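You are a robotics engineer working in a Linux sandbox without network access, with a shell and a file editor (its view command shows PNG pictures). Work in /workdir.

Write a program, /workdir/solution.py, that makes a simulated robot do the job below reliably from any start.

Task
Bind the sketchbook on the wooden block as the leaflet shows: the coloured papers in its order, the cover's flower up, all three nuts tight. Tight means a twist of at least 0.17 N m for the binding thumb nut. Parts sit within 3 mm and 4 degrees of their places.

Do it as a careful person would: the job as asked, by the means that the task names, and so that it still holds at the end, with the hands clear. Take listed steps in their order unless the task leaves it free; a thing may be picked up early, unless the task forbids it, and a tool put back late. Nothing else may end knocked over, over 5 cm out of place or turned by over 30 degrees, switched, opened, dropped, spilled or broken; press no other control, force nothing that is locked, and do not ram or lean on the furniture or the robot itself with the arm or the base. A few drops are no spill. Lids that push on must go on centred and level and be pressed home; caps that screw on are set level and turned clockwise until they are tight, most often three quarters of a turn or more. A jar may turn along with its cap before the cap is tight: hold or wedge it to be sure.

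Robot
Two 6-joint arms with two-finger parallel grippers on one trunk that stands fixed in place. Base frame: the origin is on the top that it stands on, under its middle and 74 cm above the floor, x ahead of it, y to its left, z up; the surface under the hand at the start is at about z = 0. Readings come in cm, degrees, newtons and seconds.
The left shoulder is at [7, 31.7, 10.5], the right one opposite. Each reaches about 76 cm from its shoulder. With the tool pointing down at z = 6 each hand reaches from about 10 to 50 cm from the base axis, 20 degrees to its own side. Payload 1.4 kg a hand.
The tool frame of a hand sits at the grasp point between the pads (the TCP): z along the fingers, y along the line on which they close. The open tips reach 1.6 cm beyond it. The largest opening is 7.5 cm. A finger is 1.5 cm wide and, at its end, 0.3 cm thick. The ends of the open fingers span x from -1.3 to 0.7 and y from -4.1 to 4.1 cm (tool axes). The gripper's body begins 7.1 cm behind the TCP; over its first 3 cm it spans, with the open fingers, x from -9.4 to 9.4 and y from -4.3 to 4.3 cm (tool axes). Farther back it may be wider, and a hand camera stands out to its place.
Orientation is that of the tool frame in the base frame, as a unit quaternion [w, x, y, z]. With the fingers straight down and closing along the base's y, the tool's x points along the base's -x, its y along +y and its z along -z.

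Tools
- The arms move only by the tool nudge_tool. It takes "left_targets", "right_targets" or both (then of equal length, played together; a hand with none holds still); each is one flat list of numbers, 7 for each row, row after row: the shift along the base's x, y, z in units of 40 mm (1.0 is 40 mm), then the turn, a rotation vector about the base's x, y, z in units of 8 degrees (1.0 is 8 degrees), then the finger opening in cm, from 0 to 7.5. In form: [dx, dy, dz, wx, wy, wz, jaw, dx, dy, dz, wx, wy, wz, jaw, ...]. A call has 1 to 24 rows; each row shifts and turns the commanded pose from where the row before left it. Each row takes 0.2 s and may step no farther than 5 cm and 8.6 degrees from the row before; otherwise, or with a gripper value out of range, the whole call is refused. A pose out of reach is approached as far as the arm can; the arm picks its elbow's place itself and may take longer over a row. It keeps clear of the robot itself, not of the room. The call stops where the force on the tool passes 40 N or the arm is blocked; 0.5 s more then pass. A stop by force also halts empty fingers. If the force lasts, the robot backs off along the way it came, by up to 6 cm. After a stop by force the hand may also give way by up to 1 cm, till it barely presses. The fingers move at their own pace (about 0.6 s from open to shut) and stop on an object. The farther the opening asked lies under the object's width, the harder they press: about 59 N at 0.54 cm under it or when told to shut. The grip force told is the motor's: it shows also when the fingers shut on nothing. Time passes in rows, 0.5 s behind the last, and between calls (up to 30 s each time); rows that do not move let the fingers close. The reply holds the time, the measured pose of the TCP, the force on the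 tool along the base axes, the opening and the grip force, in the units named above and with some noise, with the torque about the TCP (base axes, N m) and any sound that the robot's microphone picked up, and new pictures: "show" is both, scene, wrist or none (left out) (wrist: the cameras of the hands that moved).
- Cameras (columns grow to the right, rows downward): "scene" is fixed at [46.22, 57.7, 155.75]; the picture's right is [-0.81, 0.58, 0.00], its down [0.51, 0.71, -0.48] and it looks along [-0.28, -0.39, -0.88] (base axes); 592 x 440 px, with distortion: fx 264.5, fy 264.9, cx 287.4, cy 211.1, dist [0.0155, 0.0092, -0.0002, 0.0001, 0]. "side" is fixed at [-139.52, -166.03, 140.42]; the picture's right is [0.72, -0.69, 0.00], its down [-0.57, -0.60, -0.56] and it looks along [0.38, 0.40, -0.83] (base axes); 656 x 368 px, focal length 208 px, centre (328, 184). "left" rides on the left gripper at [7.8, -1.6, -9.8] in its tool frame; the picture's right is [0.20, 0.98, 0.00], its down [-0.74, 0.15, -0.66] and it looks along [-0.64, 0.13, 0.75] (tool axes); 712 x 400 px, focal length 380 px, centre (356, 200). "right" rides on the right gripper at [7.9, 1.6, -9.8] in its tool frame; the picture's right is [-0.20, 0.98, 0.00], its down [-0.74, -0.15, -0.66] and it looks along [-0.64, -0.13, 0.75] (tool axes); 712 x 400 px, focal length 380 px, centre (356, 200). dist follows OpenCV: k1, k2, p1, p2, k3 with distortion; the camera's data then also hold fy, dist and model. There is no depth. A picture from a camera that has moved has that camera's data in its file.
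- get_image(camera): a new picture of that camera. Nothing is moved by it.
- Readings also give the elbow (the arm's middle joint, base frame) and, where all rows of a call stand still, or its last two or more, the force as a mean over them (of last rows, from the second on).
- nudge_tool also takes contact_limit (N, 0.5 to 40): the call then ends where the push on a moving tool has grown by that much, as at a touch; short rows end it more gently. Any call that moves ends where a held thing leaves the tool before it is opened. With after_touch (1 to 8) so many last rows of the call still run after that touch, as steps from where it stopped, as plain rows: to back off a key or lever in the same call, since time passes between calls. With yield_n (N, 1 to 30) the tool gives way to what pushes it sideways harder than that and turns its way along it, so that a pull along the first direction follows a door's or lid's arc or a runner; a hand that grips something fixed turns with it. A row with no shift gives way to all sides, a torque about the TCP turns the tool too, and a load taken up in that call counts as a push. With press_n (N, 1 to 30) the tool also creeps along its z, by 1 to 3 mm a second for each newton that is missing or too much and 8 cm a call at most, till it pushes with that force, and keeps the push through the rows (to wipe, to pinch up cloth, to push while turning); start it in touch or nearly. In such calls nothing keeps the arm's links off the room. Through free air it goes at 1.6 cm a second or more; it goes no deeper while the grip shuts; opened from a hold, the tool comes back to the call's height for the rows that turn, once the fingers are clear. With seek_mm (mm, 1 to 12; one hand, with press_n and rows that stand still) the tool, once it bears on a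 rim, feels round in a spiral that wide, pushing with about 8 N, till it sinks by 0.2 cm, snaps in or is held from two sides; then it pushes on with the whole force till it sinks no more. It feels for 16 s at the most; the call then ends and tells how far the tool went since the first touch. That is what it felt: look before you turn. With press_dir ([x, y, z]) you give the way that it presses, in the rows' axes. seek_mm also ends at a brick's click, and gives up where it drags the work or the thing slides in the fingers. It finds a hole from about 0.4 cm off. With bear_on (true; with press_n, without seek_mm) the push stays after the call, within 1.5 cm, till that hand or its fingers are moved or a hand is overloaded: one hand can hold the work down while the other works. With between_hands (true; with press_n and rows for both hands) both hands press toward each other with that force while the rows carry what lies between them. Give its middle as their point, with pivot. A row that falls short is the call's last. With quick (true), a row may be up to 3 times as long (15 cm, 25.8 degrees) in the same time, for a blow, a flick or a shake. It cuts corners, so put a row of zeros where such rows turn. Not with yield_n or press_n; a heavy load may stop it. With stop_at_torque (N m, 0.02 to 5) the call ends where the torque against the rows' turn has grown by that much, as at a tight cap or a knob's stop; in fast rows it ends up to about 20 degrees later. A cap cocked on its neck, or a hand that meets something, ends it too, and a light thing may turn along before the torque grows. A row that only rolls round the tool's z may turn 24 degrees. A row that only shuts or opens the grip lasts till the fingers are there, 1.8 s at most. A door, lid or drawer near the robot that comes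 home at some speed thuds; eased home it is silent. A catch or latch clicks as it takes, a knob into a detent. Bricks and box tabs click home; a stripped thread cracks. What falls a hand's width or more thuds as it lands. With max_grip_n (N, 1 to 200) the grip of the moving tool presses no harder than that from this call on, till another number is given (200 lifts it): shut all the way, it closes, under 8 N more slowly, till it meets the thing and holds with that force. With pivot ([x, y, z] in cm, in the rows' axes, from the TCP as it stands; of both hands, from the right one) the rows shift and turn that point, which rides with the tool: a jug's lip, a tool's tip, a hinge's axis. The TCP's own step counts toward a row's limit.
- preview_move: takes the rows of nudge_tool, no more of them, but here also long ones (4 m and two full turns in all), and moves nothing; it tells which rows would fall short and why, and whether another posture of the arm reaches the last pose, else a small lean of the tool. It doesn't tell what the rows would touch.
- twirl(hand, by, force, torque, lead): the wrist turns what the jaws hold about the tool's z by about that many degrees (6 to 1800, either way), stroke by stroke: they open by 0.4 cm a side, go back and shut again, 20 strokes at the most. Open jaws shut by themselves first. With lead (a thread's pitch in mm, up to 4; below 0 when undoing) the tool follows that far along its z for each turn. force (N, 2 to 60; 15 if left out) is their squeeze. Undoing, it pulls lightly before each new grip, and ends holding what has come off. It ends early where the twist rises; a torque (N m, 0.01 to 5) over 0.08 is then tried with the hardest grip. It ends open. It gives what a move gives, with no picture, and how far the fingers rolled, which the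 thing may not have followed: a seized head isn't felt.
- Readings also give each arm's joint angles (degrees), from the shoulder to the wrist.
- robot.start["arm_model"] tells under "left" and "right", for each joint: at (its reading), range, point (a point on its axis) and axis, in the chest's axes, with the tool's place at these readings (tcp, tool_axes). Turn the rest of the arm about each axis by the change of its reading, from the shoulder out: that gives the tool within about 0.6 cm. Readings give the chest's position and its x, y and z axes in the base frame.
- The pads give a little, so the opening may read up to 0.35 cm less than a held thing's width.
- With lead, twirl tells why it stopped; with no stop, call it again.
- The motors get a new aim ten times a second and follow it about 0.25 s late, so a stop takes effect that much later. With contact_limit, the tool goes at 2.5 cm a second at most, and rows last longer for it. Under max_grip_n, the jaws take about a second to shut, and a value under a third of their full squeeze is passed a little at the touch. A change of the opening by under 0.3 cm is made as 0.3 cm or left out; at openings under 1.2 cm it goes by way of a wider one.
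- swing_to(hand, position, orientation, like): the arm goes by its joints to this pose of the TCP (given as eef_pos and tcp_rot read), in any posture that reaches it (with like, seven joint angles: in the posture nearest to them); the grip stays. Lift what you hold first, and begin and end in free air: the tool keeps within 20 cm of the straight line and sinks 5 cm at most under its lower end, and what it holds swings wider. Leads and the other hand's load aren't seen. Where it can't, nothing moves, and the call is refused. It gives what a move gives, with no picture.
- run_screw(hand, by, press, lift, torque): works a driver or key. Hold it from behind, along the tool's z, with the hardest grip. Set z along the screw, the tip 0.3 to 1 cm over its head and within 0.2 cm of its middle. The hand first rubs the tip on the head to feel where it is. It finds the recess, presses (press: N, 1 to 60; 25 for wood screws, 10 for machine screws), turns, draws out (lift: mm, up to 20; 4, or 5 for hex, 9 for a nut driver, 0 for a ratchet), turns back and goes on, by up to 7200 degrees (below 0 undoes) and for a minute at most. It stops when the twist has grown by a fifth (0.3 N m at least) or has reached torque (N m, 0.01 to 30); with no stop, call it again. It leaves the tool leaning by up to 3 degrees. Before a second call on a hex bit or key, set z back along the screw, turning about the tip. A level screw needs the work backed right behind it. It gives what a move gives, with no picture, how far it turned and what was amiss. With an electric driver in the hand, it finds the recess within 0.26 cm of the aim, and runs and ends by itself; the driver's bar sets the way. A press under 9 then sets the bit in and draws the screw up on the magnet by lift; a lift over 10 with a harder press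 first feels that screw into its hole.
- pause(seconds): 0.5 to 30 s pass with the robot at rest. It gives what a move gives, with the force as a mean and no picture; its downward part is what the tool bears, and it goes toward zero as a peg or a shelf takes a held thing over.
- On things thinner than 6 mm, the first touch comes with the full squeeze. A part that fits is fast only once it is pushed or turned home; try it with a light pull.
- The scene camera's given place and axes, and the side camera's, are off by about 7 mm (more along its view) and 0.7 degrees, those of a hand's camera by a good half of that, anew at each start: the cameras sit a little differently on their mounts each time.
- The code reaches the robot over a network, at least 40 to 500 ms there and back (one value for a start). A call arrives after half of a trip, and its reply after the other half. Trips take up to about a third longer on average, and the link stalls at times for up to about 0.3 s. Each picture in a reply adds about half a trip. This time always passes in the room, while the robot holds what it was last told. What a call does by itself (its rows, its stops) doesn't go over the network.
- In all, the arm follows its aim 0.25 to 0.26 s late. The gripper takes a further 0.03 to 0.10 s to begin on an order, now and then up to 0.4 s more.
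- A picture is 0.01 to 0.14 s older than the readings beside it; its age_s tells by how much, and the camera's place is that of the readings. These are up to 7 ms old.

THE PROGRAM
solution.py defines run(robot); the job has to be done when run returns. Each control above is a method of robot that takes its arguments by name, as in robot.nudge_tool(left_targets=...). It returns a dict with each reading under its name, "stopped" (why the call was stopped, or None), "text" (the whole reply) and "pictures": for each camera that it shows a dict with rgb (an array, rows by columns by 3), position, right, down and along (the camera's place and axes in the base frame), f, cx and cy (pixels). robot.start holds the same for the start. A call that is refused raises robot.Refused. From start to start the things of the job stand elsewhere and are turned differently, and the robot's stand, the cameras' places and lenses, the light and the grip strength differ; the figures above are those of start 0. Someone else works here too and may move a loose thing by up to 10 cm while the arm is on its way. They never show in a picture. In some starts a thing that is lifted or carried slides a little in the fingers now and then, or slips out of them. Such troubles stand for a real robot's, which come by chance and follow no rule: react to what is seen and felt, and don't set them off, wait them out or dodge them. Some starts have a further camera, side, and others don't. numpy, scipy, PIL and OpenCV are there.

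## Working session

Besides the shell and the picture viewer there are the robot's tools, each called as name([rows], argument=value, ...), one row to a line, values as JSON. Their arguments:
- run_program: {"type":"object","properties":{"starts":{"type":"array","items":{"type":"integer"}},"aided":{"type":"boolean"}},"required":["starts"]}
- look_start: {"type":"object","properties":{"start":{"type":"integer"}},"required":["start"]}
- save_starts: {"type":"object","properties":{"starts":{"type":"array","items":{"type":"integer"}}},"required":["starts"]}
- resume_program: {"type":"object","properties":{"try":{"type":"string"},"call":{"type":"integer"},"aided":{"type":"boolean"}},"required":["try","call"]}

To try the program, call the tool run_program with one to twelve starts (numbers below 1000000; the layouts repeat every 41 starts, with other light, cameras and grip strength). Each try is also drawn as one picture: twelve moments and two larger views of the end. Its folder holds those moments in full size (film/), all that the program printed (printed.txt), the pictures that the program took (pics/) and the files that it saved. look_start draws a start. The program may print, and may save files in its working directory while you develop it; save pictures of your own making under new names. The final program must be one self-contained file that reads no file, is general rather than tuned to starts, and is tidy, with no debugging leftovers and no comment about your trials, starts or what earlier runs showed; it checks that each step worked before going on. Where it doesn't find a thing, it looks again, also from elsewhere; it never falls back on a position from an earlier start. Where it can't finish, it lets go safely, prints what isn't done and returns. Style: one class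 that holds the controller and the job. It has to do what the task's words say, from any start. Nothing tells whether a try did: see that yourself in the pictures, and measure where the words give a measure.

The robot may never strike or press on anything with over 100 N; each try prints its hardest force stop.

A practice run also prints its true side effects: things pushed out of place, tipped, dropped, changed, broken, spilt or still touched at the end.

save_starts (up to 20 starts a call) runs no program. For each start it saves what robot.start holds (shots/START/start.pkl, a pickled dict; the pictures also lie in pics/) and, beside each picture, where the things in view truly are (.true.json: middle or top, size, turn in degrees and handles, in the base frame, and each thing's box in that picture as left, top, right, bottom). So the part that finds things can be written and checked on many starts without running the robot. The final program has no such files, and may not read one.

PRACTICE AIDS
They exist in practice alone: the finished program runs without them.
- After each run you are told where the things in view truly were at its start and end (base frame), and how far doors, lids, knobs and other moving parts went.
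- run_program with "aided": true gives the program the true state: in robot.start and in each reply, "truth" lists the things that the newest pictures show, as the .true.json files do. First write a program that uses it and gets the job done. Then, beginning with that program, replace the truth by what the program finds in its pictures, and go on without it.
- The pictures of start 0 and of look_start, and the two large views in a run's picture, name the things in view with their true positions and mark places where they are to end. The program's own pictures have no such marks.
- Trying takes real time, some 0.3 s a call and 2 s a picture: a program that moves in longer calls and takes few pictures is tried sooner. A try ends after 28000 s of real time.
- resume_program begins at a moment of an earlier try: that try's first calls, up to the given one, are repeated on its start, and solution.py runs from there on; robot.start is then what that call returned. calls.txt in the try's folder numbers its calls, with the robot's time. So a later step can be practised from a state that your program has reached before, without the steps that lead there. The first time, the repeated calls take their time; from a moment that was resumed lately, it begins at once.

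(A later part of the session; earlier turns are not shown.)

run_program(starts=[141,133,136,143,145,152], aided=true)

```text
start 141: the program ran to its end; ended at 805 s after 344 calls; force stops 0; side effects: none; picture: runs/038_start141/film.png
truly, at the start (base frame, cm): post bar middle [19.5, 60.2, 3.5], turned 12.0 degrees; back cover middle [32.8, 13.5, 6.8], turned 90.0 degrees; white paper block middle [36.8, 64.5, 6.8], turned 90.0 degrees; yellow paper block middle [40.8, 13.5, 6.8], turned 90.0 degrees; pink paper block middle [40.8, 64.5, 6.8], turned 90.0 degrees; blue paper block middle [28.8, 13.5, 6.8], turned 90.0 degrees; green paper block middle [32.8, 64.5, 6.8], turned 90.0 degrees; brown paper block middle [36.8, 13.5, 6.8], turned 90.0 degrees; front cover middle [28.8, 64.5, 6.8], turned 90.0 degrees; spine strip middle [20.5, 12.0, 2.2], turned -90.0 degrees; binding thumb nut middle [18.3, 44.5, 1.5], turned 16.0 degrees; binding block middle [36.0, 39.0, 3.4], turned -90.0 degrees; yellow t-shirt middle [38.7, -16.0, 2.2], its own corners (two of the hem, then the upper outer ends) [[33.7, -18.3, 0.3], [39.1, -15.4, 0.2], [41.9, -22.2, 0.1], [34.3, -4.5, 0.1]], the middle of its top edge [43.2, -12.5, 0.2], 22% lying open; bookbinding board middle [30.0, 39.0, 2.0], turned -90.0 degrees; bookbinding leaflet middle [57.0, 39.0, 13.3], turned -90.0 degrees; white drawing board middle [37.0, 22.0, -29.1], turned -90.0 degrees
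truly, at the end (base frame, cm): post bar middle [37.4, 46.2, 6.5], turned -48.0 degrees; back cover middle [32.8, 13.5, 6.8], turned 90.0 degrees; white paper block middle [36.8, 64.6, 6.8], turned 90.0 degrees; yellow paper block middle [40.8, 13.5, 6.8], turned 90.0 degrees; pink paper block middle [40.8, 64.5, 6.8], turned 90.0 degrees; blue paper block middle [28.8, 13.5, 6.8], turned 90.0 degrees; green paper block middle [32.8, 64.6, 6.8], turned 91.0 degrees; brown paper block middle [36.8, 13.5, 6.8], turned 90.0 degrees; front cover middle [28.8, 65.1, 6.8], turned 90.0 degrees; spine strip middle [20.5, 12.0, 2.2], turned -90.0 degrees; binding thumb nut middle [18.9, 30.0, 1.5], turned -72.0 degrees; binding thumb nut middle [28.6, 36.7, 1.5], turned -23.0 degrees; binding thumb nut middle [26.7, 39.2, 1.5], turned 124.0 degrees; binding block middle [36.0, 39.0, 3.4], turned -90.0 degrees; bookbinding leaflet middle [57.0, 39.0, 13.3], turned -90.0 degrees; bookbinding board middle [30.0, 39.0, 2.0], turned -90.0 degrees
Trouble: there is no way to grasp the bar.
Trouble: the bar was not found.
gave up bar troubles
Traceback (most recent call last):
  File "/workdir/job.py", line 1160, in jaws
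    self.play(hand, [np.zeros(6)] * 2, **options)
    ~~~~~~~~~^^^^^^^^^^^^^^^^^^^^^^^^^^^^^^^^^^^^
  File "/workdir/job.py", line 1037, in play
    self.state = self.robot.nudge_tool(**rows, **options)
                 ~~~~~~~~~~~~~~~~~~~~~^^^^^^^^^^^^^^^^^^^
  File "/workdir/devrun.py", line 20, in call
    if s.t>getattr(s,'cap',2300): raise Abort('time')
                                  ^^^^^^^^^^^^^^^^^^^
devrun.Abort: time

start 133: the program ran to its end; ended at 809 s after 490 calls; force stops 0; side effects: none; picture: runs/038_start133/film.png
truly, at the start (base frame, cm): post bar middle [27.1, 47.3, 3.5], turned -8.0 degrees; back cover middle [37.8, 13.5, 6.8], turned 90.0 degrees; white paper block middle [41.8, 64.5, 6.8], turned 90.0 degrees; yellow paper block middle [45.8, 13.5, 6.8], turned 90.0 degrees; pink paper block middle [45.8, 64.5, 6.8], turned 90.0 degrees; blue paper block middle [33.8, 13.5, 6.8], turned 90.0 degrees; green paper block middle [37.8, 64.5, 6.8], turned 90.0 degrees; brown paper block middle [41.8, 13.5, 6.8], turned 90.0 degrees; front cover middle [33.8, 64.5, 6.8], turned 90.0 degrees; spine strip middle [25.5, 12.0, 2.2], turned -90.0 degrees; binding thumb nut middle [26.8, 63.3, 1.5], turned -127.0 degrees; binding thumb nut middle [20.6, 31.9, 1.5], turned -171.0 degrees; binding thumb nut middle [25.8, 30.5, 1.5], turned 33.0 degrees; yellow t-shirt middle [43.7, -16.0, 2.2], its own corners (two of the hem, then the upper outer ends) [[38.7, -18.3, 0.3], [44.1, -15.4, 0.2], [46.9, -22.2, 0.1], [39.3, -4.5, 0.1]], the middle of its top edge [48.2, -12.5, 0.2], 22% lying open; bookbinding board middle [35.0, 39.0, 2.0], turned -90.0 degrees; binding block middle [41.0, 39.0, 3.4], turned -90.0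 degrees
truly, at the end (base frame, cm): post bar middle [30.7, 56.9, 1.5], turned 109.0 degrees; back cover middle [37.8, 13.5, 6.8], turned 90.0 degrees; white paper block middle [41.8, 64.5, 6.8], turned 90.0 degrees; yellow paper block middle [45.8, 13.5, 6.8], turned 90.0 degrees; pink paper block middle [45.8, 64.5, 6.8], turned 90.0 degrees; blue paper block middle [33.8, 13.5, 6.8], turned 90.0 degrees; green paper block middle [37.8, 64.5, 6.8], turned 90.0 degrees; brown paper block middle [41.8, 13.5, 6.8], turned 90.0 degrees; front cover middle [33.8, 64.5, 6.8], turned 90.0 degrees; spine strip middle [25.5, 12.0, 2.2], turned -90.0 degrees; binding thumb nut middle [35.1, 47.5, 2.0], turned 74.0 degrees; binding thumb nut middle [23.9, 39.1, 1.5], turned 15.0 degrees; bookbinding board middle [35.0, 39.0, 2.0], turned -90.0 degrees; binding block middle [41.0, 39.0, 3.4], turned -90.0 degrees; yellow t-shirt middle [43.7, -16.0, 2.2], its own corners (two of the hem, then the upper outer ends) [[38.7, -18.3, 0.3], [44.1, -15.4, 0.2], [46.9, -22.2, 0.1], [39.3, -4.5, 0.1]], the middle of its top edge [48.2, -12.5, 0.2], 22% lying open; bookbinding leaflet middle [61.7, 41.0, 13.3], turned -91.0 degrees
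Trouble: there is no way to grasp the bar.
Trouble: there is no way to grasp the bar.
gave up bar troubles
Traceback (most recent call last):
  File "/workdir/job.py", line 1160, in jaws
    self.play(hand, [np.zeros(6)] * 2, **options)
    ~~~~~~~~~^^^^^^^^^^^^^^^^^^^^^^^^^^^^^^^^^^^^
  File "/workdir/job.py", line 1037, in play
    self.state = self.robot.nudge_tool(**rows, **options)
                 ~~~~~~~~~~~~~~~~~~~~~^^^^^^^^^^^^^^^^^^^
  File "/workdir/devrun.py", line 20, in call
    if s.t>getattr(s,'cap',2300): raise Abort('time')
                                  ^^^^^^^^^^^^^^^^^^^
devrun.Abort: time

start 136: the program ran to its end; ended at 802 s after 410 calls; force stops 0; side effects: binding nut is still touched; picture: runs/038_start136/film.png
truly, at the start (base frame, cm): post bar middle [44.5, 43.9, 3.5], turned -95.0 degrees; back cover middle [32.8, 8.5, 6.8], turned 90.0 degrees; white paper block middle [36.8, 59.5, 6.8], turned 90.0 degrees; yellow paper block middle [40.8, 8.5, 6.8], turned 90.0 degrees; pink paper block middle [40.8, 59.5, 6.8], turned 90.0 degrees; blue paper block middle [28.8, 8.5, 6.8], turned 90.0 degrees; green paper block middle [32.8, 59.5, 6.8], turned 90.0 degrees; brown paper block middle [36.8, 8.5, 6.8], turned 90.0 degrees; front cover middle [28.8, 59.5, 6.8], turned 90.0 degrees; spine strip middle [20.5, 7.0, 2.2], turned -90.0 degrees; binding thumb nut middle [17.8, 62.7, 1.5], turned -115.0 degrees; binding thumb nut middle [10.6, 42.3, 0.6], turned -60.0 degrees; yellow t-shirt middle [38.7, -21.0, 2.2], its own corners (two of the hem, then the upper outer ends) [[33.7, -23.3, 0.3], [39.1, -20.4, 0.2], [41.9, -27.2, 0.1], [34.3, -9.5, 0.1]], the middle of its top edge [43.2, -17.5,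 0.2], 22% lying open; bookbinding board middle [30.0, 34.0, 2.0], turned -90.0 degrees; binding block middle [36.0, 34.0, 3.4], turned -90.0 degrees
truly, at the end (base frame, cm): post bar middle [44.9, 42.0, 1.2], turned -90.0 degrees; back cover middle [32.8, 8.5, 6.8], turned 90.0 degrees; white paper block middle [36.8, 59.5, 6.8], turned 90.0 degrees; yellow paper block middle [40.8, 8.5, 6.8], turned 90.0 degrees; pink paper block middle [40.8, 59.5, 6.8], turned 90.0 degrees; blue paper block middle [28.8, 8.5, 6.8], turned 90.0 degrees; green paper block middle [32.8, 59.5, 6.8], turned 90.0 degrees; brown paper block middle [36.8, 8.5, 6.8], turned 90.0 degrees; front cover middle [28.8, 59.5, 6.8], turned 90.0 degrees; spine strip middle [20.5, 7.0, 2.2], turned -90.0 degrees; binding thumb nut middle [30.0, 54.9, 1.5], turned -159.0 degrees; binding thumb nut middle [10.6, 42.3, 4.6], turned -58.0 degrees; bookbinding board middle [30.0, 34.0, 2.0], turned -90.0 degrees; binding block middle [36.0, 34.0, 3.4], turned -90.0 degrees; yellow t-shirt middle [38.7, -21.0, 2.2], its own corners (two of the hem, then the upper outer ends) [[33.7, -23.3, 0.3], [39.1, -20.4, 0.2], [41.9, -27.2, 0.1], [34.3, -9.5, 0.1]], the middle of its top edge [43.2, -17.5, 0.2], 22% lying open
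Trouble: there is no way to grasp the bar.
Trouble: there is no way to grasp the bar.
gave up bar troubles
Trouble: there is no way to grasp the nut 1.
Trouble: there is no way to grasp the nut 1.
gave up nut 1 troubles
Trouble: there is no way to grasp the nut 2.
Trouble: there is no way to grasp the nut 2.
Traceback (most recent call last):
  File "/workdir/job.py", line 1052, in step
    return self.play(hand, [change / count] * count, **options)
           ~~~~~~~~~^^^^^^^^^^^^^^^^^^^^^^^^^^^^^^^^^^^^^^^^^^^
  File "/workdir/job.py", line 1037, in play
    self.state = self.robot.nudge_tool(**rows, **options)
                 ~~~~~~~~~~~~~~~~~~~~~^^^^^^^^^^^^^^^^^^^
  File "/workdir/devrun.py", line 20, in call
    if s.t>getattr(s,'cap',2300): raise Abort('time')
                                  ^^^^^^^^^^^^^^^^^^^
devrun.Abort: time

start 143: the program ran to its end; ended at 800 s after 449 calls; force stops 0; side effects: none; picture: runs/038_start143/film.png
truly, at the start (base frame, cm): post bar middle [25.8, 58.1, 3.5], turned -64.0 degrees; back cover middle [37.8, 8.5, 6.8], turned 90.0 degrees; white paper block middle [41.8, 59.5, 6.8], turned 90.0 degrees; yellow paper block middle [45.8, 8.5, 6.8], turned 90.0 degrees; pink paper block middle [45.8, 59.5, 6.8], turned 90.0 degrees; blue paper block middle [33.8, 8.5, 6.8], turned 90.0 degrees; green paper block middle [37.8, 59.5, 6.8], turned 90.0 degrees; brown paper block middle [41.8, 8.5, 6.8], turned 90.0 degrees; front cover middle [33.8, 59.5, 6.8], turned 90.0 degrees; spine strip middle [25.5, 7.0, 2.2], turned -90.0 degrees; binding thumb nut middle [19.0, 55.2, 0.8], turned -91.0 degrees; yellow t-shirt middle [43.7, -21.0, 2.2], its own corners (two of the hem, then the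 upper outer ends) [[38.7, -23.3, 0.3], [44.1, -20.4, 0.2], [46.9, -27.2, 0.1], [39.3, -9.5, 0.1]], the middle of its top edge [48.2, -17.5, 0.2], 22% lying open; bookbinding board middle [35.0, 34.0, 2.0], turned -90.0 degrees; binding block middle [41.0, 34.0, 3.4], turned -90.0 degrees
truly, at the end (base frame, cm): post bar middle [43.7, 34.0, 8.0], turned -90.0 degrees; back cover middle [37.8, 8.5, 6.8], turned 90.0 degrees; white paper block middle [41.8, 59.5, 6.8], turned 90.0 degrees; yellow paper block middle [45.8, 8.5, 6.8], turned 90.0 degrees; pink paper block middle [45.8, 59.5, 6.8], turned 90.0 degrees; blue paper block middle [33.8, 8.5, 6.8], turned 90.0 degrees; green paper block middle [37.8, 59.5, 6.8], turned 90.0 degrees; brown paper block middle [41.8, 8.5, 6.8], turned 90.0 degrees; front cover middle [33.8, 59.5, 6.8], turned 90.0 degrees; spine strip middle [25.5, 7.0, 2.2], turned -90.0 degrees; binding thumb nut middle [50.9, 38.8, 0.8], turned 151.0 degrees; binding thumb nut middle [24.0, 43.0, 1.5], turned 153.0 degrees; binding thumb nut middle [48.9, 40.2, 1.5], turned 6.0 degrees; binding block middle [41.0, 34.0, 3.4], turned -90.0 degrees; yellow t-shirt middle [43.7, -21.0, 2.2], its own corners (two of the hem, then the upper outer ends) [[38.7, -23.3, 0.3], [44.1, -20.4, 0.2], [46.9, -27.2, 0.1], [39.3, -9.5, 0.1]], the middle of its top edge [48.2, -17.5, 0.2], 22% lying open; bookbinding board middle [35.0, 34.0, 2.0], turned -90.0 degrees
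Trouble: the nut 1 slipped out of the left hand.
Trouble: the nut 2 slipped out of the left hand.
Trouble: the nut 2 was not found.
Trouble: the nut 2 was not found.
Traceback (most recent call last):
  File "/workdir/job.py", line 1118, in swing
    return self.play(hand, steps)
           ~~~~~~~~~^^^^^^^^^^^^^
  File "/workdir/job.py", line 1037, in play
    self.state = self.robot.nudge_tool(**rows, **options)
                 ~~~~~~~~~~~~~~~~~~~~~^^^^^^^^^^^^^^^^^^^
  File "/workdir/devrun.py", line 20, in call
    if s.t>getattr(s,'cap',2300): raise Abort('time')
                                  ^^^^^^^^^^^^^^^^^^^
devrun.Abort: time

start 145: the program ran to its end; ended at 807 s after 358 calls; force stops 0; side effects: binding nut is still touched; picture: runs/038_start145/film.png
truly, at the start (base frame, cm): post bar middle [30.1, 48.5, 3.5], turned 172.0 degrees; back cover middle [37.8, 8.5, 6.8], turned 90.0 degrees; white paper block middle [41.8, 59.5, 6.8], turned 90.0 degrees; yellow paper block middle [45.8, 8.5, 6.8], turned 90.0 degrees; pink paper block middle [45.8, 59.5, 6.8], turned 90.0 degrees; blue paper block middle [33.8, 8.5, 6.8], turned 90.0 degrees; green paper block middle [37.8, 59.5, 6.8], turned 90.0 degrees; brown paper block middle [41.8, 8.5, 6.8], turned 90.0 degrees; front cover middle [33.8, 59.5, 6.8], turned 90.0 degrees; spine strip middle [25.5, 7.0, 2.2], turned -90.0 degrees; binding thumb nut middle [15.9, 34.9, 0.6], turned 103.0 degrees; binding thumb nut middle [28.0, 30.5, 1.5], turned 97.0 degrees; yellow t-shirt middle [43.7, -21.0, 2.2], its own corners (two of the hem, then the upper outer ends) [[38.7, -23.3, 0.3], [44.1, -20.4, 0.2], [46.9, -27.2, 0.1], [39.3, -9.5, 0.1]], the middle of its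 top edge [48.2, -17.5, 0.2], 22% lying open; bookbinding board middle [35.0, 34.0, 2.0], turned -90.0 degrees; binding block middle [41.0, 34.0, 3.4], turned -90.0 degrees
truly, at the end (base frame, cm): post bar middle [46.5, 36.7, 4.6], turned -178.0 degrees; back cover middle [37.8, 8.5, 6.8], turned 90.0 degrees; white paper block middle [41.8, 59.5, 6.8], turned 90.0 degrees; yellow paper block middle [45.8, 8.5, 6.8], turned 90.0 degrees; pink paper block middle [45.8, 59.5, 6.8], turned 90.0 degrees; blue paper block middle [33.8, 8.5, 6.8], turned 90.0 degrees; green paper block middle [37.8, 59.5, 6.8], turned 90.0 degrees; brown paper block middle [41.8, 8.5, 6.8], turned 90.0 degrees; front cover middle [33.8, 59.5, 6.8], turned 90.0 degrees; spine strip middle [25.5, 7.0, 2.2], turned -90.0 degrees; binding thumb nut middle [29.2, 40.1, 7.2], turned -170.0 degrees; binding thumb nut middle [36.7, 29.3, 7.0], turned -96.0 degrees; bookbinding board middle [35.0, 34.0, 2.0], turned -90.0 degrees; binding block middle [40.9, 34.0, 3.4], turned -90.0 degrees; yellow t-shirt middle [43.7, -21.0, 2.2], its own corners (two of the hem, then the upper outer ends) [[38.7, -23.3, 0.3], [44.1, -20.4, 0.2], [46.9, -27.2, 0.1], [39.3, -9.5, 0.1]], the middle of its top edge [48.2, -17.5, 0.2], 22% lying open; bookbinding leaflet middle [61.9, 35.4, 13.3], turned -90.0 degrees
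Trouble: there is no way to grasp the bar.
Trouble: there is no way to grasp the bar.
gave up bar troubles
Trouble: the nut 1 was not found.
Trouble: there is no way to grasp the nut 1.
gave up nut 1 troubles
Trouble: the left arm fell short.
Traceback (most recent call last):
  File "/workdir/job.py", line 1118, in swing
    return self.play(hand, steps)
           ~~~~~~~~~^^^^^^^^^^^^^
  File "/workdir/job.py", line 1037, in play
    self.state = self.robot.nudge_tool(**rows, **options)
                 ~~~~~~~~~~~~~~~~~~~~~^^^^^^^^^^^^^^^^^^^
  File "/workdir/devrun.py", line 20, in call
    if s.t>getattr(s,'cap',2300): raise Abort('time')
                                  ^^^^^^^^^^^^^^^^^^^
devrun.Abort: time

start 152: the program ran to its end; ended at 801 s after 406 calls; force stops 0; side effects: binding nut is still touched; picture: runs/038_start152/film.png
truly, at the start (base frame, cm): post bar middle [26.8, 58.1, 3.5], turned -112.0 degrees; back cover middle [37.8, 8.5, 6.8], turned 90.0 degrees; white paper block middle [41.8, 59.5, 6.8], turned 90.0 degrees; yellow paper block middle [45.8, 8.5, 6.8], turned 90.0 degrees; pink paper block middle [45.8, 59.5, 6.8], turned 90.0 degrees; blue paper block middle [33.8, 8.5, 6.8], turned 90.0 degrees; green paper block middle [37.8, 59.5, 6.8], turned 90.0 degrees; brown paper block middle [41.8, 8.5, 6.8], turned 90.0 degrees; front cover middle [33.8, 59.5, 6.8], turned 90.0 degrees; spine strip middle [25.5, 7.0, 2.2], turned -90.0 degrees; binding thumb nut middle [27.7, 45.5, 1.5], turned -38.0 degrees; yellow t-shirt middle [43.7, -21.0, 2.2], its own corners (two of the hem, then the upper outer ends) [[38.7, -23.3, 0.3], [44.1, -20.4, 0.2], [46.9, -27.2, 0.1], [39.3, -9.5, 0.1]], the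 middle of its top edge [48.2, -17.5, 0.2], 22% lying open; bookbinding board middle [35.0, 34.0, 2.0], turned -90.0 degrees; binding block middle [41.0, 34.0, 3.4], turned -90.0 degrees
truly, at the end (base frame, cm): post bar middle [43.7, 33.9, 8.0], turned 90.0 degrees; back cover middle [37.8, 8.5, 6.8], turned 90.0 degrees; white paper block middle [41.8, 59.6, 6.8], turned 90.0 degrees; yellow paper block middle [45.8, 8.5, 6.8], turned 90.0 degrees; pink paper block middle [45.8, 59.6, 6.8], turned 90.0 degrees; blue paper block middle [33.8, 8.5, 6.8], turned 90.0 degrees; brown paper block middle [41.8, 8.5, 6.8], turned 90.0 degrees; front cover middle [33.8, 59.5, 6.8], turned 90.0 degrees; spine strip middle [25.5, 7.0, 2.2], turned -90.0 degrees; binding thumb nut middle [41.9, 35.2, 7.0], turned 172.0 degrees; binding thumb nut middle [13.2, 38.6, 0.6], turned -52.0 degrees; binding thumb nut middle [26.2, 42.7, 5.3], turned 179.0 degrees; bookbinding board middle [35.0, 34.0, 2.0], turned -90.0 degrees; binding block middle [41.0, 34.0, 3.4], turned -90.0 degrees; yellow t-shirt middle [43.7, -21.0, 2.2], its own corners (two of the hem, then the upper outer ends) [[38.7, -23.3, 0.3], [44.1, -20.4, 0.2], [46.9, -27.2, 0.1], [39.3, -9.5, 0.1]], the middle of its top edge [48.2, -17.5, 0.2], 22% lying open; bookbinding leaflet middle [62.5, 36.8, 13.3], turned -91.0 degrees
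Trouble: the nut 1 was not found.
Trouble: there is no way to grasp the nut 1.
gave up nut 1 troubles
Traceback (most recent call last):
  File "/workdir/job.py", line 1052, in step
    return self.play(hand, [change / count] * count, **options)
           ~~~~~~~~~^^^^^^^^^^^^^^^^^^^^^^^^^^^^^^^^^^^^^^^^^^^
  File "/workdir/job.py", line 1037, in play
    self.state = self.robot.nudge_tool(**rows, **options)
                 ~~~~~~~~~~~~~~~~~~~~~^^^^^^^^^^^^^^^^^^^
  File "/workdir/devrun.py", line 20, in call
    if s.t>getattr(s,'cap',2300): raise Abort('time')
                                  ^^^^^^^^^^^^^^^^^^^
devrun.Abort: time
```

resume_program(try="037_start144", call=723, aided=true)

```text
start 144: the program ran to its end; ended at 2193 s after 441 calls; force stops 2, the hardest at 51 N; side effects: none; picture: runs/039_start144/film.png
truly, at the start (base frame, cm): post bar middle [14.9, 53.7, 0.6], turned 101.0 degrees; back cover middle [37.8, 8.5, 6.8], turned 90.0 degrees; white paper block middle [41.8, 59.5, 6.8], turned 90.0 degrees; yellow paper block middle [45.8, 8.5, 6.8], turned 90.0 degrees; pink paper block middle [45.8, 59.5, 6.8], turned 90.0 degrees; blue paper block middle [33.8, 8.5, 6.8], turned 90.0 degrees; green paper block middle [37.8, 59.5, 6.8], turned 90.0 degrees; brown paper block middle [41.8, 8.5, 6.8], turned 90.0 degrees; front cover middle [33.8, 59.5, 6.8], turned 90.0 degrees; spine strip middle [25.5, 7.0, 2.2], turned -90.0 degrees; binding thumb nut middle [27.5, 42.6, 1.5], turned -99.0 degrees; binding thumb nut middle [28.4, 31.9, 1.5], turned 104.0 degrees; yellow t-shirt middle [43.7, -21.0, 2.2], its own corners (two of the hem, then the upper outer ends) [[38.7, -23.3, 0.3], [44.1, -20.4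, 0.2], [46.9, -27.2, 0.1], [39.3, -9.5, 0.1]], the middle of its top edge [48.2, -17.5, 0.2], 22% lying open; bookbinding board middle [35.0, 34.0, 2.0], turned -90.0 degrees; binding block middle [41.0, 34.0, 3.4], turned -90.0 degrees
truly, at the end (base frame, cm): post bar middle [43.7, 34.0, 8.0], turned 90.0 degrees; back cover middle [38.9, 33.9, 6.1], turned 91.0 degrees; white paper block middle [38.9, 33.8, 6.4], turned -89.0 degrees; yellow paper block middle [38.9, 33.9, 6.9], turned 91.0 degrees; pink paper block middle [38.9, 33.8, 7.4], turned -89.0 degrees; blue paper block middle [38.9, 33.8, 7.9], turned 91.0 degrees; green paper block middle [38.9, 34.0, 8.4], turned -89.0 degrees; brown paper block middle [39.3, 19.2, 1.8], turned 180.0 degrees; front cover middle [33.8, 58.6, 6.8], turned 90.0 degrees; spine strip middle [43.7, 33.9, 8.9], turned 90.0 degrees; yellow t-shirt middle [43.7, -21.0, 2.2], its own corners (two of the hem, then the upper outer ends) [[38.7, -23.3, 0.3], [44.1, -20.4, 0.2], [46.9, -27.2, 0.1], [39.3, -9.5, 0.1]], the middle of its top edge [48.2, -17.5, 0.2], 22% lying open; binding block middle [41.0, 34.1, 3.4], turned -90.0 degrees; bookbinding board middle [35.0, 34.0, 2.0], turned -90.0 degrees; bookbinding leaflet middle [63.2, 34.3, 13.3], turned -87.0 degrees
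Trouble: there is no way to grasp the strip.
Trouble: the nut 1 could not be picked up.
Trouble: the left arm was stopped: stopped in row 8 (left hand): the force on the tool passed its limit at 47 N (the readings are from after the stop); the commanded pose is now the measured one.
gave up nut 1 troubles
Traceback (most recent call last):
  File "/workdir/job.py", line 1118, in swing
    return self.play(hand, steps)
           ~~~~~~~~~^^^^^^^^^^^^^
  File "/workdir/job.py", line 1037, in play
    self.state = self.robot.nudge_tool(**rows, **options)
                 ~~~~~~~~~~~~~~~~~~~~~^^^^^^^^^^^^^^^^^^^
  File "/workdir/devrun.py", line 20, in call
    if s.t>getattr(s,'cap',2300): raise Abort('time')
                                  ^^^^^^^^^^^^^^^^^^^
devrun.Abort: time
```

```bash
cd /workdir && cp job.py solution.py; for r in 141 133 136; do echo "== $r"; grep "TROUBLE\|DROPPED\|detect\|HELD\|SHOVE\|GAVE\|MEETS" runs/038_start$r/dev.log | sed 's/  */ /g; s/0\.00 0\.00 0\.00/0/; s/\.\([0-9]\)[0-9]/.\1/g' | cut -c1-165 | tail -n +3; done
```

```text
== 141
 52 HELD bar [-16.6 21.2 5.0 | -0.3 0.7 102.1] truth [-16.5 21.3 7.2] y12 t0
 54 DROPPED bar at [ 2.4 10.6 18.9 ]
 59 detect 2 3s [('bar', '[-1.1 15.3 1.3 | -0.1 -0.2 50.9]')] truth [-1.2 15.3 3.5] y-39 t0
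 71 HELD bar [-1.3 15.3 5.0 | -0.0 0.5 51.2] truth [-1.2 15.2 7.2] y-39 t1
 73 DROPPED bar at [-4.2 0.3 13.1]
 79 detect 2 6s [('bar', '[-2.8 -25.6 3.1 | 2.0 92.9 1.4]')] truth [-2.4 4.2 8.5] y-64 t0
 79 TROUBLE there is no way to grasp the bar
 86 detect 2 5s [('bar', None)] truth [-2.4 4.2 8.5] y-64 t0
 91 detect 4 10s [('bar', None)] truth [-2.4 4.2 8.5] y-64 t0
 91 detect bar 4 5s None truth [-2.4 4.2 8.5] y-64 t0
 95 detect 6 13s [('bar', None)] truth [-2.4 4.2 8.5] y-64 t0
 95 detect bar 6 6s None truth [-2.4 4.2 8.5] y-64 t0
103 detect 9 21s [('bar', None)] truth [-2.4 4.2 8.5] y-64 t0
103 detect bar 9 12s None truth [-2.4 4.2 8.5] y-64 t0
115 detect 14 30s [('bar', None)] truth [-2.4 4.2 8.5] y-64 t0
115 detect bar 14 16s None truth [-2.4 4.2 8.5] y-64 t0
115 TROUBLE the bar was not found
121 detect 2 5s [('bar', None)] truth [-2.4 4.2 8.5] y-64 t0
126 detect 4 8s [('bar', None)] truth [-2.4 4.2 8.5] y-64 t0
126 detect bar 4 5s None truth [-2.4 4.2 8.5] y-64 t0
130 detect 6 11s [('bar', None)] truth [-2.4 4.2 8.5] y-64 t0
130 detect bar 6 7s None truth [-2.4 4.2 8.5] y-64 t0
137 detect 9 17s [('bar', None)] truth [-2.4 4.2 8.5] y-64 t0
137 detect bar 9 12s None truth [-2.4 4.2 8.5] y-64 t0
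152 detect 15 29s [('bar', None)] truth [-2.4 4.2 8.5] y-64 t0
152 detect bar 15 16s None truth [-2.4 4.2 8.5] y-64 t0
152 TROUBLE the bar was not found
152 GAVE UP bar troubles
165 HELD nut 1 [-11.5 5.1 5.3 | -0.0 0.1 -50.1] truth [-11.5 5.3 5.4] y-46 t0 [-17.7 5.5 1.5] y16 t0 [-9.3 0.2 1.5] y124 t0
167 DROPPED nut 1 at [-8.5 2.9 10.9 ]
172 detect 2 3s [('nut 1', '[-9.4 3.2 1.4 | 0]')] truth [-9.5 3.2 1.5] y5 t0 [-17.7 5.5 1.5] y16 t0 [-9.3 0.2 1.5] y124 t0
184 HELD nut 1 [-9.6 3.3 5.4 | 0.1 0.0 70.1] truth [-9.9 3.3 5.5] y3 t0 [-17.7 5.5 1.5] y16 t0 [-9.3 0.2 1.5] y124 t0
186 DROPPED nut 1 at [-3.9 1.5 17.7]
192 detect 2 2s [('nut 1', '[-5.8 1.9 1.4 | 0]')] truth [-5.8 1.9 1.5] y32 t0 [-17.7 5.5 1.5] y16 t0 [-9.3 0.2 1.5] y124 t0
227 HELD nut 1 [-16.9 18.1 5.2 | 0.4 1.0 -29.9] truth [-16.9 18.2 5.3] y152 t0 [-17.7 5.5 1.5] y16 t0 [-9.3 0.2 1.5] y124 t0
229 DROPPED nut 1 at [-9.2 11.2 12.2]
234 detect 2 3s [('nut 1', '[-11.2 12.9 1.6 | 0]')] truth [-11.2 13. 1.5] y-148 t0 [-17.7 5.5 1.5] y16 t0 [-9.3 0.2 1.5] y124 t0
248 HELD nut 1 [-11.1 12.8 5.3 | -0.0 0.0 -40.1] truth [-11.2 13. 5.4] y-152 t1 [-17.7 5.5 1.5] y16 t0 [-9.3 0.2 1.5] y124 t0
266 HELD nut 2 [-17.7 5.3 5.3 | -0.0 0.1 -40.0] truth [-17.1 -9. 1.5] y-72 t0 [-17.7 5.5 5.4] y17 t0 [-9.3 0.2 1.5] y124 t0
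268 DROPPED nut 2 at [-10.7 3.2 12.6]
274 detect 2 3s [('nut 2', '[-12.7 3.5 1.4 | 0]')] truth [-12.7 3.6 1.5] y73 t0 [-9.3 0.2 1.5] y124 t0
286 HELD nut 2 [-12.7 3.5 5.4 | 0.0 -0.1 -60.1] truth [-17.1 -9. 1.5] y-72 t0 [-12.7 3.6 5.5] y73 t0
288 DROPPED nut 2 at [-2.1 1.1 19.2]
293 detect 2 3s [('nut 2', '[-8.9 5.9 1.5 | 0]')] truth [-17.1 -9. 1.5] y-72 t0 [-9. 5.9 1.5] y-125 t0 [-9.3 0.2 1.5] y124 t0
305 HELD nut 2 [-9.0 5.7 5.4 | 0.0 0.2 -30.0] truth [-9. 5.9 5.5] y-126 t0 [-9.3 0.2 1.5] y124 t0
307 DROPPED nut 2 at [-3.2 2.2 15.0]
312 detect 2 3s [('nut 2', '[-7.4 -2.2 1.4 | 0]')] truth [-17.1 -9. 1.5] y-72 t0 [-7.4 -2.3 1.5] y-23 t0 [-9.3 0.2 1.5] y124 t0
== 133
 51 HELD bar [-13.8 8.5 5.1 | -0.2 0.3 81.4] truth [-13.9 8.4 7.3] y-9 t0
 53 DROPPED bar at [-7.0 10.0 17.2]
 58 detect 2 3s [('bar', '[-12.9 10.9 1.2 | 0.1 -0.2 32.8]')] truth [-12.9 10.9 3.5] y-57 t0
 70 HELD bar [-12.9 10.9 5.1 | -0.3 1.0 32.5] truth [-12.9 11. 7.3] y-57 t0
 72 DROPPED bar at [-2.3 5.9 22.3]
 77 detect 2 6s [('bar', '[-13.0 16.6 2.0 | -19.8 93.5 16.4]')] truth [-11. 17.7 1.5] y113 t96
 77 TROUBLE there is no way to grasp the bar
 83 detect 2 6s [('bar', '[-13.0 16.8 1.6 | -19.1 94.6 18.5]')] truth [-11. 17.7 1.5] y113 t96
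 83 TROUBLE there is no way to grasp the bar
 89 detect 2 8s [('bar', '[-13.0 16.8 1.5 | -18.9 92.3 18.3]')] truth [-11. 17.7 1.5] y113 t96
 89 TROUBLE there is no way to grasp the bar
 89 GAVE UP bar troubles
102 HELD nut 1 [-20.4 -7.1 5.3 | 0.4 0.0 -90.0] truth [-20.4 -7. 5.4] y-170 t0 [-15.2 -8.5 1.5] y33 t0
104 DROPPED nut 1 at [-8.6 -5.8 16.6]
110 detect 2 2s [('nut 1', '[-10.5 -6.7 1.4 | 0]')] truth [-14.2 24.3 1.5] y-128 t0 [-10.5 -6.7 1.5] y-53 t0 [-15.2 -8.5 1.5] y33 t0
122 HELD nut 1 [-10.4 -6.7 5.3 | 0.2 0.0 -99.9] truth [-10.4 -6.8 5.4] y-53 t0 [-15.2 -8.5 1.5] y33 t0
124 DROPPED nut 1 at [-7.5 -4.8 12.4]
130 detect 2 2s [('nut 1', None)] truth [-14.2 24.3 1.5] y-128 t0 [-8.8 -6. 1.5] y34 t0 [-15.2 -8.5 1.5] y33 t0
134 detect 4 4s [('nut 1', '[-8.8 -6.0 1.5 | 0]')] truth [-8.8 -6. 1.5] y34 t0 [-15.2 -8.5 1.5] y33 t0
144 HELD nut 1 [-8.9 -6.0 5.2 | -0.0 0.0 -89.9] truth [-8.8 -6. 5.3] y33 t0 [-15.2 -8.5 1.5] y33 t0
146 DROPPED nut 1 at [-8.2 -4.6 9.2 ]
152 detect 2 2s [('nut 1', '[-8.4 -4.9 1.4 | 0]')] truth [-14.2 24.3 1.5] y-128 t0 [-8.6 -4.9 1.5] y76 t0 [-15.2 -8.5 1.5] y33 t0
164 HELD nut 1 [-8.5 -4.8 5.3 | 0.1 0.3 -10.0] truth [-8.6 -5. 5.5] y75 t0 [-15.2 -8.5 1.5] y33 t0
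186 HELD nut 2 [-15.1 -8.6 5.3 | 0.1 0.0 -100.0] truth [-17.2 11.8 1.5] y127 t0 [-15.1 -8.6 5.5] y33 t0
188 DROPPED nut 2 at [-9.1 -6.7 13.6]
194 detect 2 2s [('nut 2', '[-10.5 -7.5 1.4 | 0]')] truth [-14.2 24.3 1.5] y-127 t0 [-17.2 11.8 1.5] y127 t0 [-10.6 -7.5 1.5] y129 t0
207 HELD nut 2 [-10.5 -7.5 5.3 | -0.0 0.0 -99.8] truth [-17.2 11.8 1.5] y127 t0 [-10.4 -7.5 5.4] y129 t0
209 DROPPED nut 2 at [-8.0 -5.3 11.5]
215 detect 2 2s [('nut 2', '[-8.9 -6.0 1.5 | 0]')] truth [-17.2 11.8 1.5] y127 t0 [-9. -6.1 1.5] y-151 t0
227 HELD nut 2 [-8.9 -6.1 5.3 | 0.2 0.0 -89.9] truth [-17.2 11.8 1.5] y127 t0 [-8.9 -6. 5.5] y-151 t0
229 DROPPED nut 2 at [-5.7 -4.5 13.2]
235 detect 2 2s [('nut 2', '[-6.9 -4.8 1.5 | 0]')] truth [-17.2 11.8 1.5] y127 t0 [-6.9 -4.8 1.5] y-45 t0
248 HELD nut 2 [-6.9 -4.8 5.4 | -0.2 0.1 -0.0] truth [-17.2 11.8 1.5] y127 t0 [-6.9 -4.8 5.5] y-45 t0
268 HELD nut 3 [-14.2 24.5 5.1 | -0.3 0.0 80.2] truth [-14.3 24.4 5.2] y-125 t0 [-17.2 11.8 1.5] y127 t0 [-17.1 0.1 1.5] y15 t0
270 DROPPED nut 3 at [-11.3 29.8 21.7]
275 detect 2 2s [('nut 3', '[-8.8 31.8 1.5 | 180]')] truth [-8.8 31.8 1.5] y17 t180 [-17.2 11.8 1.5] y127 t0 [-17.1 0.1 1.5] y15 t0
328 HELD nut 3 [-18.5 23.6 5.2 | -0.6 0.3 110.0] truth [-18.6 23.6 5.4] y-26 t0 [-17.2 11.8 1.5] y127 t0 [-17.1 0.1 1.5] y15 t0
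329 DROPPED nut 3 at [-14.1 14.5 15.4]
334 detect 2 2s [('nut 3', '[-15.9 19.1 1.4 | 0]')] truth [-15.9 19.2 1.5] y-25 t0 [-17.2 11.8 1.5] y127 t0 [-17.1 0.1 1.5] y15 t0
350 detect 2 2s [('nut 3', '[-15.9 19.1 1.5 | 0]')] truth [-15.9 19.2 1.5] y-25 t0 [-17.2 11.8 1.5] y127 t0 [-17.1 0.1 1.5] y15 t0
365 detect 2 2s [('nut 3', '[-15.9 19.1 1.5 | 0]')] truth [-15.9 19.2 1.5] y-25 t0 [-17.2 11.8 1.5] y127 t0 [-17.1 0.1 1.5] y15 t0
381 detect 2 2s [('nut 3', '[-16.0 19.1 1.5 | 0]')] truth [-16. 19.1 1.5] y-25 t0 [-17.2 11.8 1.5] y127 t0 [-17.1 0.1 1.5] y15 t0
396 detect 2 2s [('nut 3', '[-16.0 19.0 1.5 | 0]')] truth [-16. 19.1 1.5] y-25 t0 [-17.2 11.8 1.5] y127 t0 [-17.1 0.1 1.5] y15 t0
410 HELD nut 3 [-16.0 19.3 5.1 | 0.0 -0.1 80.1] truth [-16. 19.3 5.1] y-26 t1 [-17.2 11.8 1.5] y127 t0 [-17.1 0.1 1.5] y15 t0
412 DROPPED nut 3 at [-3.1 7.3 20.1]
418 detect 2 2s [('nut 3', None)] truth [-5.9 8.5 2. ] y74 t90 [-17.2 11.8 1.5] y127 t0 [-17.1 0.1 1.5] y15 t0
424 detect 4 4s [('nut 3', None)] truth [-5.9 8.5 2. ] y74 t90 [-17.2 11.8 1.5] y127 t0 [-17.1 0.1 1.5] y15 t0
429 detect 6 6s [('nut 3', '[-5.9 8.5 2.0 | 11.8 90.0 -11.6]')] truth [-5.9 8.5 2. ] y74 t90 [-17.2 11.8 1.5] y127 t0 [-17.1 0.1 1.5] y15 t0
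== 136
 52 HELD bar [8.4 9.7 4.9 | 0.0 0.8 -5.5] truth [8.5 9.8 7.2] y-95 t0
 54 DROPPED bar at [ 5.5 3.9 13.7]
 59 detect 2 5s [('bar', '[6.7 8.1 1.6 | 0.3 100.3 0.9]')] truth [8.8 8.2 1.2] y-90 t102
 59 TROUBLE there is no way to grasp the bar
 64 detect 2 6s [('bar', '[6.6 8.1 1.7 | 0.6 100.3 1.0]')] truth [8.8 8.2 1.2] y-90 t102
 64 TROUBLE there is no way to grasp the bar
 69 detect 2 6s [('bar', '[6.6 8.1 1.6 | 0.5 98.4 0.1]')] truth [8.8 8.2 1.2] y-90 t102
 69 TROUBLE there is no way to grasp the bar
 69 GAVE UP bar troubles
 82 HELD nut 1 [-18.1 28.6 5.1 | -0.1 0.2 -20.1] truth [-18.2 28.8 5.2] y-116 t0
 84 DROPPED nut 1 at [-9.7 19.6 14.8]
 90 detect 2 2s [('nut 1', '[-12.4 22.9 1.5 | 0]')] truth [-12.4 22.9 1.5] y-87 t0
102 HELD nut 1 [-12.3 23.2 5.2 | 0.1 0.2 89.9] truth [-12.5 23.1 5.4] y-86 t0
104 DROPPED nut 1 at [-3.8 15.6 19.8]
111 detect 2 2s [('nut 1', '[-5.4 20.7 2.0 | 6.0 91.2 -5.7]')] truth [-5.8 20.7 2.2] y-154 t128
111 SHOVE nut 1
111 SHOVED False 0s
111 TROUBLE there is no way to grasp the nut 1
118 detect 2 2s [('nut 1', None)] truth [-5.8 20.7 2.2] y-154 t128
124 detect 4 4s [('nut 1', '[-5.3 20.8 2.1 | 33.5 85.1 -33.6]')] truth [-5.8 20.7 2.2] y-154 t128 [-25.4 8.3 0.6] y-60 t0
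124 SHOVE nut 1
124 SHOVED False 0s
124 TROUBLE there is no way to grasp the nut 1
131 detect 2 2s [('nut 1', None)] truth [-5.8 20.7 2.2] y-154 t128
136 detect 4 4s [('nut 1', None)] truth [-5.8 20.7 2.2] y-154 t128
141 detect 6 5s [('nut 1', None)] truth [-5.8 20.7 2.2] y-154 t128
147 detect 9 8s [('nut 1', None)] truth [-5.8 20.7 2.2] y-154 t128 [-25.4 8.3 0.6] y-60 t0
158 detect 14 10s [('nut 1', None)] truth [-5.8 20.7 2.2] y-154 t128 [-11.2 -27.8 1.5] y-18 t0
158 TROUBLE the nut 1 was not found
158 GAVE UP nut 1 troubles
196 HELD nut 2 [-17.0 -9.2 5.4 | 0.6 -0.0 -80.0] truth [-5.8 20.7 2.2] y-155 t128 [-17.1 -9.2 5.4] y-147 t1
198 DROPPED nut 2 at [-11.4 -8.0 16.3]
204 detect 2 2s [('nut 2', None)] truth [-5.8 20.7 2.2] y-155 t128 [-25.4 8.3 0.6] y-60 t0 [-12.1 -9.6 2. ] y-149 t90
209 detect 4 3s [('nut 2', '[6.6 4.3 1.9 | -138.0 0.2 115.2]')] truth [-5.8 20.7 2.2] y-155 t128
223 detect 2 2s [('nut 2', '[-12.1 -9.6 2.0 | 46.6 82.0 -46.0]')] truth [-5.8 20.7 2.2] y-155 t129 [-25.4 8.3 0.6] y-60 t0 [-12.1 -9.6 2. ] y-149 t90
256 HELD nut 2 [-17.7 17.9 5.3 | 0.9 -1.2 -30.0] truth [-5.8 20.7 2.2] y-155 t131 [-25.4 8.3 0.6] y-60 t0 [-17.8 18. 5.5] y-6 t1
258 DROPPED nut 2 at [-3.6 7.3 17.2]
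263 detect 2 2s [('nut 2', '[-5.8 20.9 2.0 | 48.5 74.4 -52.5]')] truth [-5.8 20.7 2.2] y-155 t131 [-6.1 6.2 2. ] y97 t90
263 SHOVE nut 2
263 SHOVED False 1s
263 TROUBLE there is no way to grasp the nut 2
270 detect 2 2s [('nut 2', None)] truth [-5.8 20.7 2.2] y-155 t131 [-25.4 8.3 0.6] y-60 t0 [-6.1 6.2 2. ] y97 t90
275 detect 4 3s [('nut 2', '[-5.9 20.9 1.6 | 0]')] truth [-5.8 20.7 2.2] y-155 t131
275 SHOVE nut 2
275 SHOVED False 1s
275 TROUBLE there is no way to grasp the nut 2
281 detect 2 2s [('nut 2', '[-6.0 6.2 2.1 | 124.6 6.9 -123.5]')] truth [-5.8 20.7 2.2] y-155 t131 [-25.4 8.3 0.6] y-60 t0 [-6.1 6.2 2. ] y97 t90
281 MEETS [ 43. -48. 156. 30. -26. 24.]
281 MEETS [ 53. -37. 152. 33. -38. 29.]
281 MEETS [ 37. -40. 149. 34. -19. 22.]
316 HELD nut 2 [-17.0 17.9 5.3 | 0.0 0.3 -0.0] truth [-6. 20.9 1.5] y-159 t180 [-17. 18. 5.4] y-160 t1
318 DROPPED nut 2 at [-8.8 12.1 11.4]
324 detect 2 2s [('nut 2', '[-11.5 13.8 1.4 | 0]')] truth [-6. 20.9 1.5] y-159 t180 [-11.5 13.9 1.5] y-128 t0
337 HELD nut 2 [-11.3 13.8 5.4 | -0.0 0.2 -49.9] truth [-6. 20.9 1.5] y-159 t180 [-11.5 13.8 5.4] y-128 t0
347 MEETS [ 73. -31. 137. 67. 4. -29.]
347 MEETS [ 74. -31. 137. 67. 5. -39.]
```

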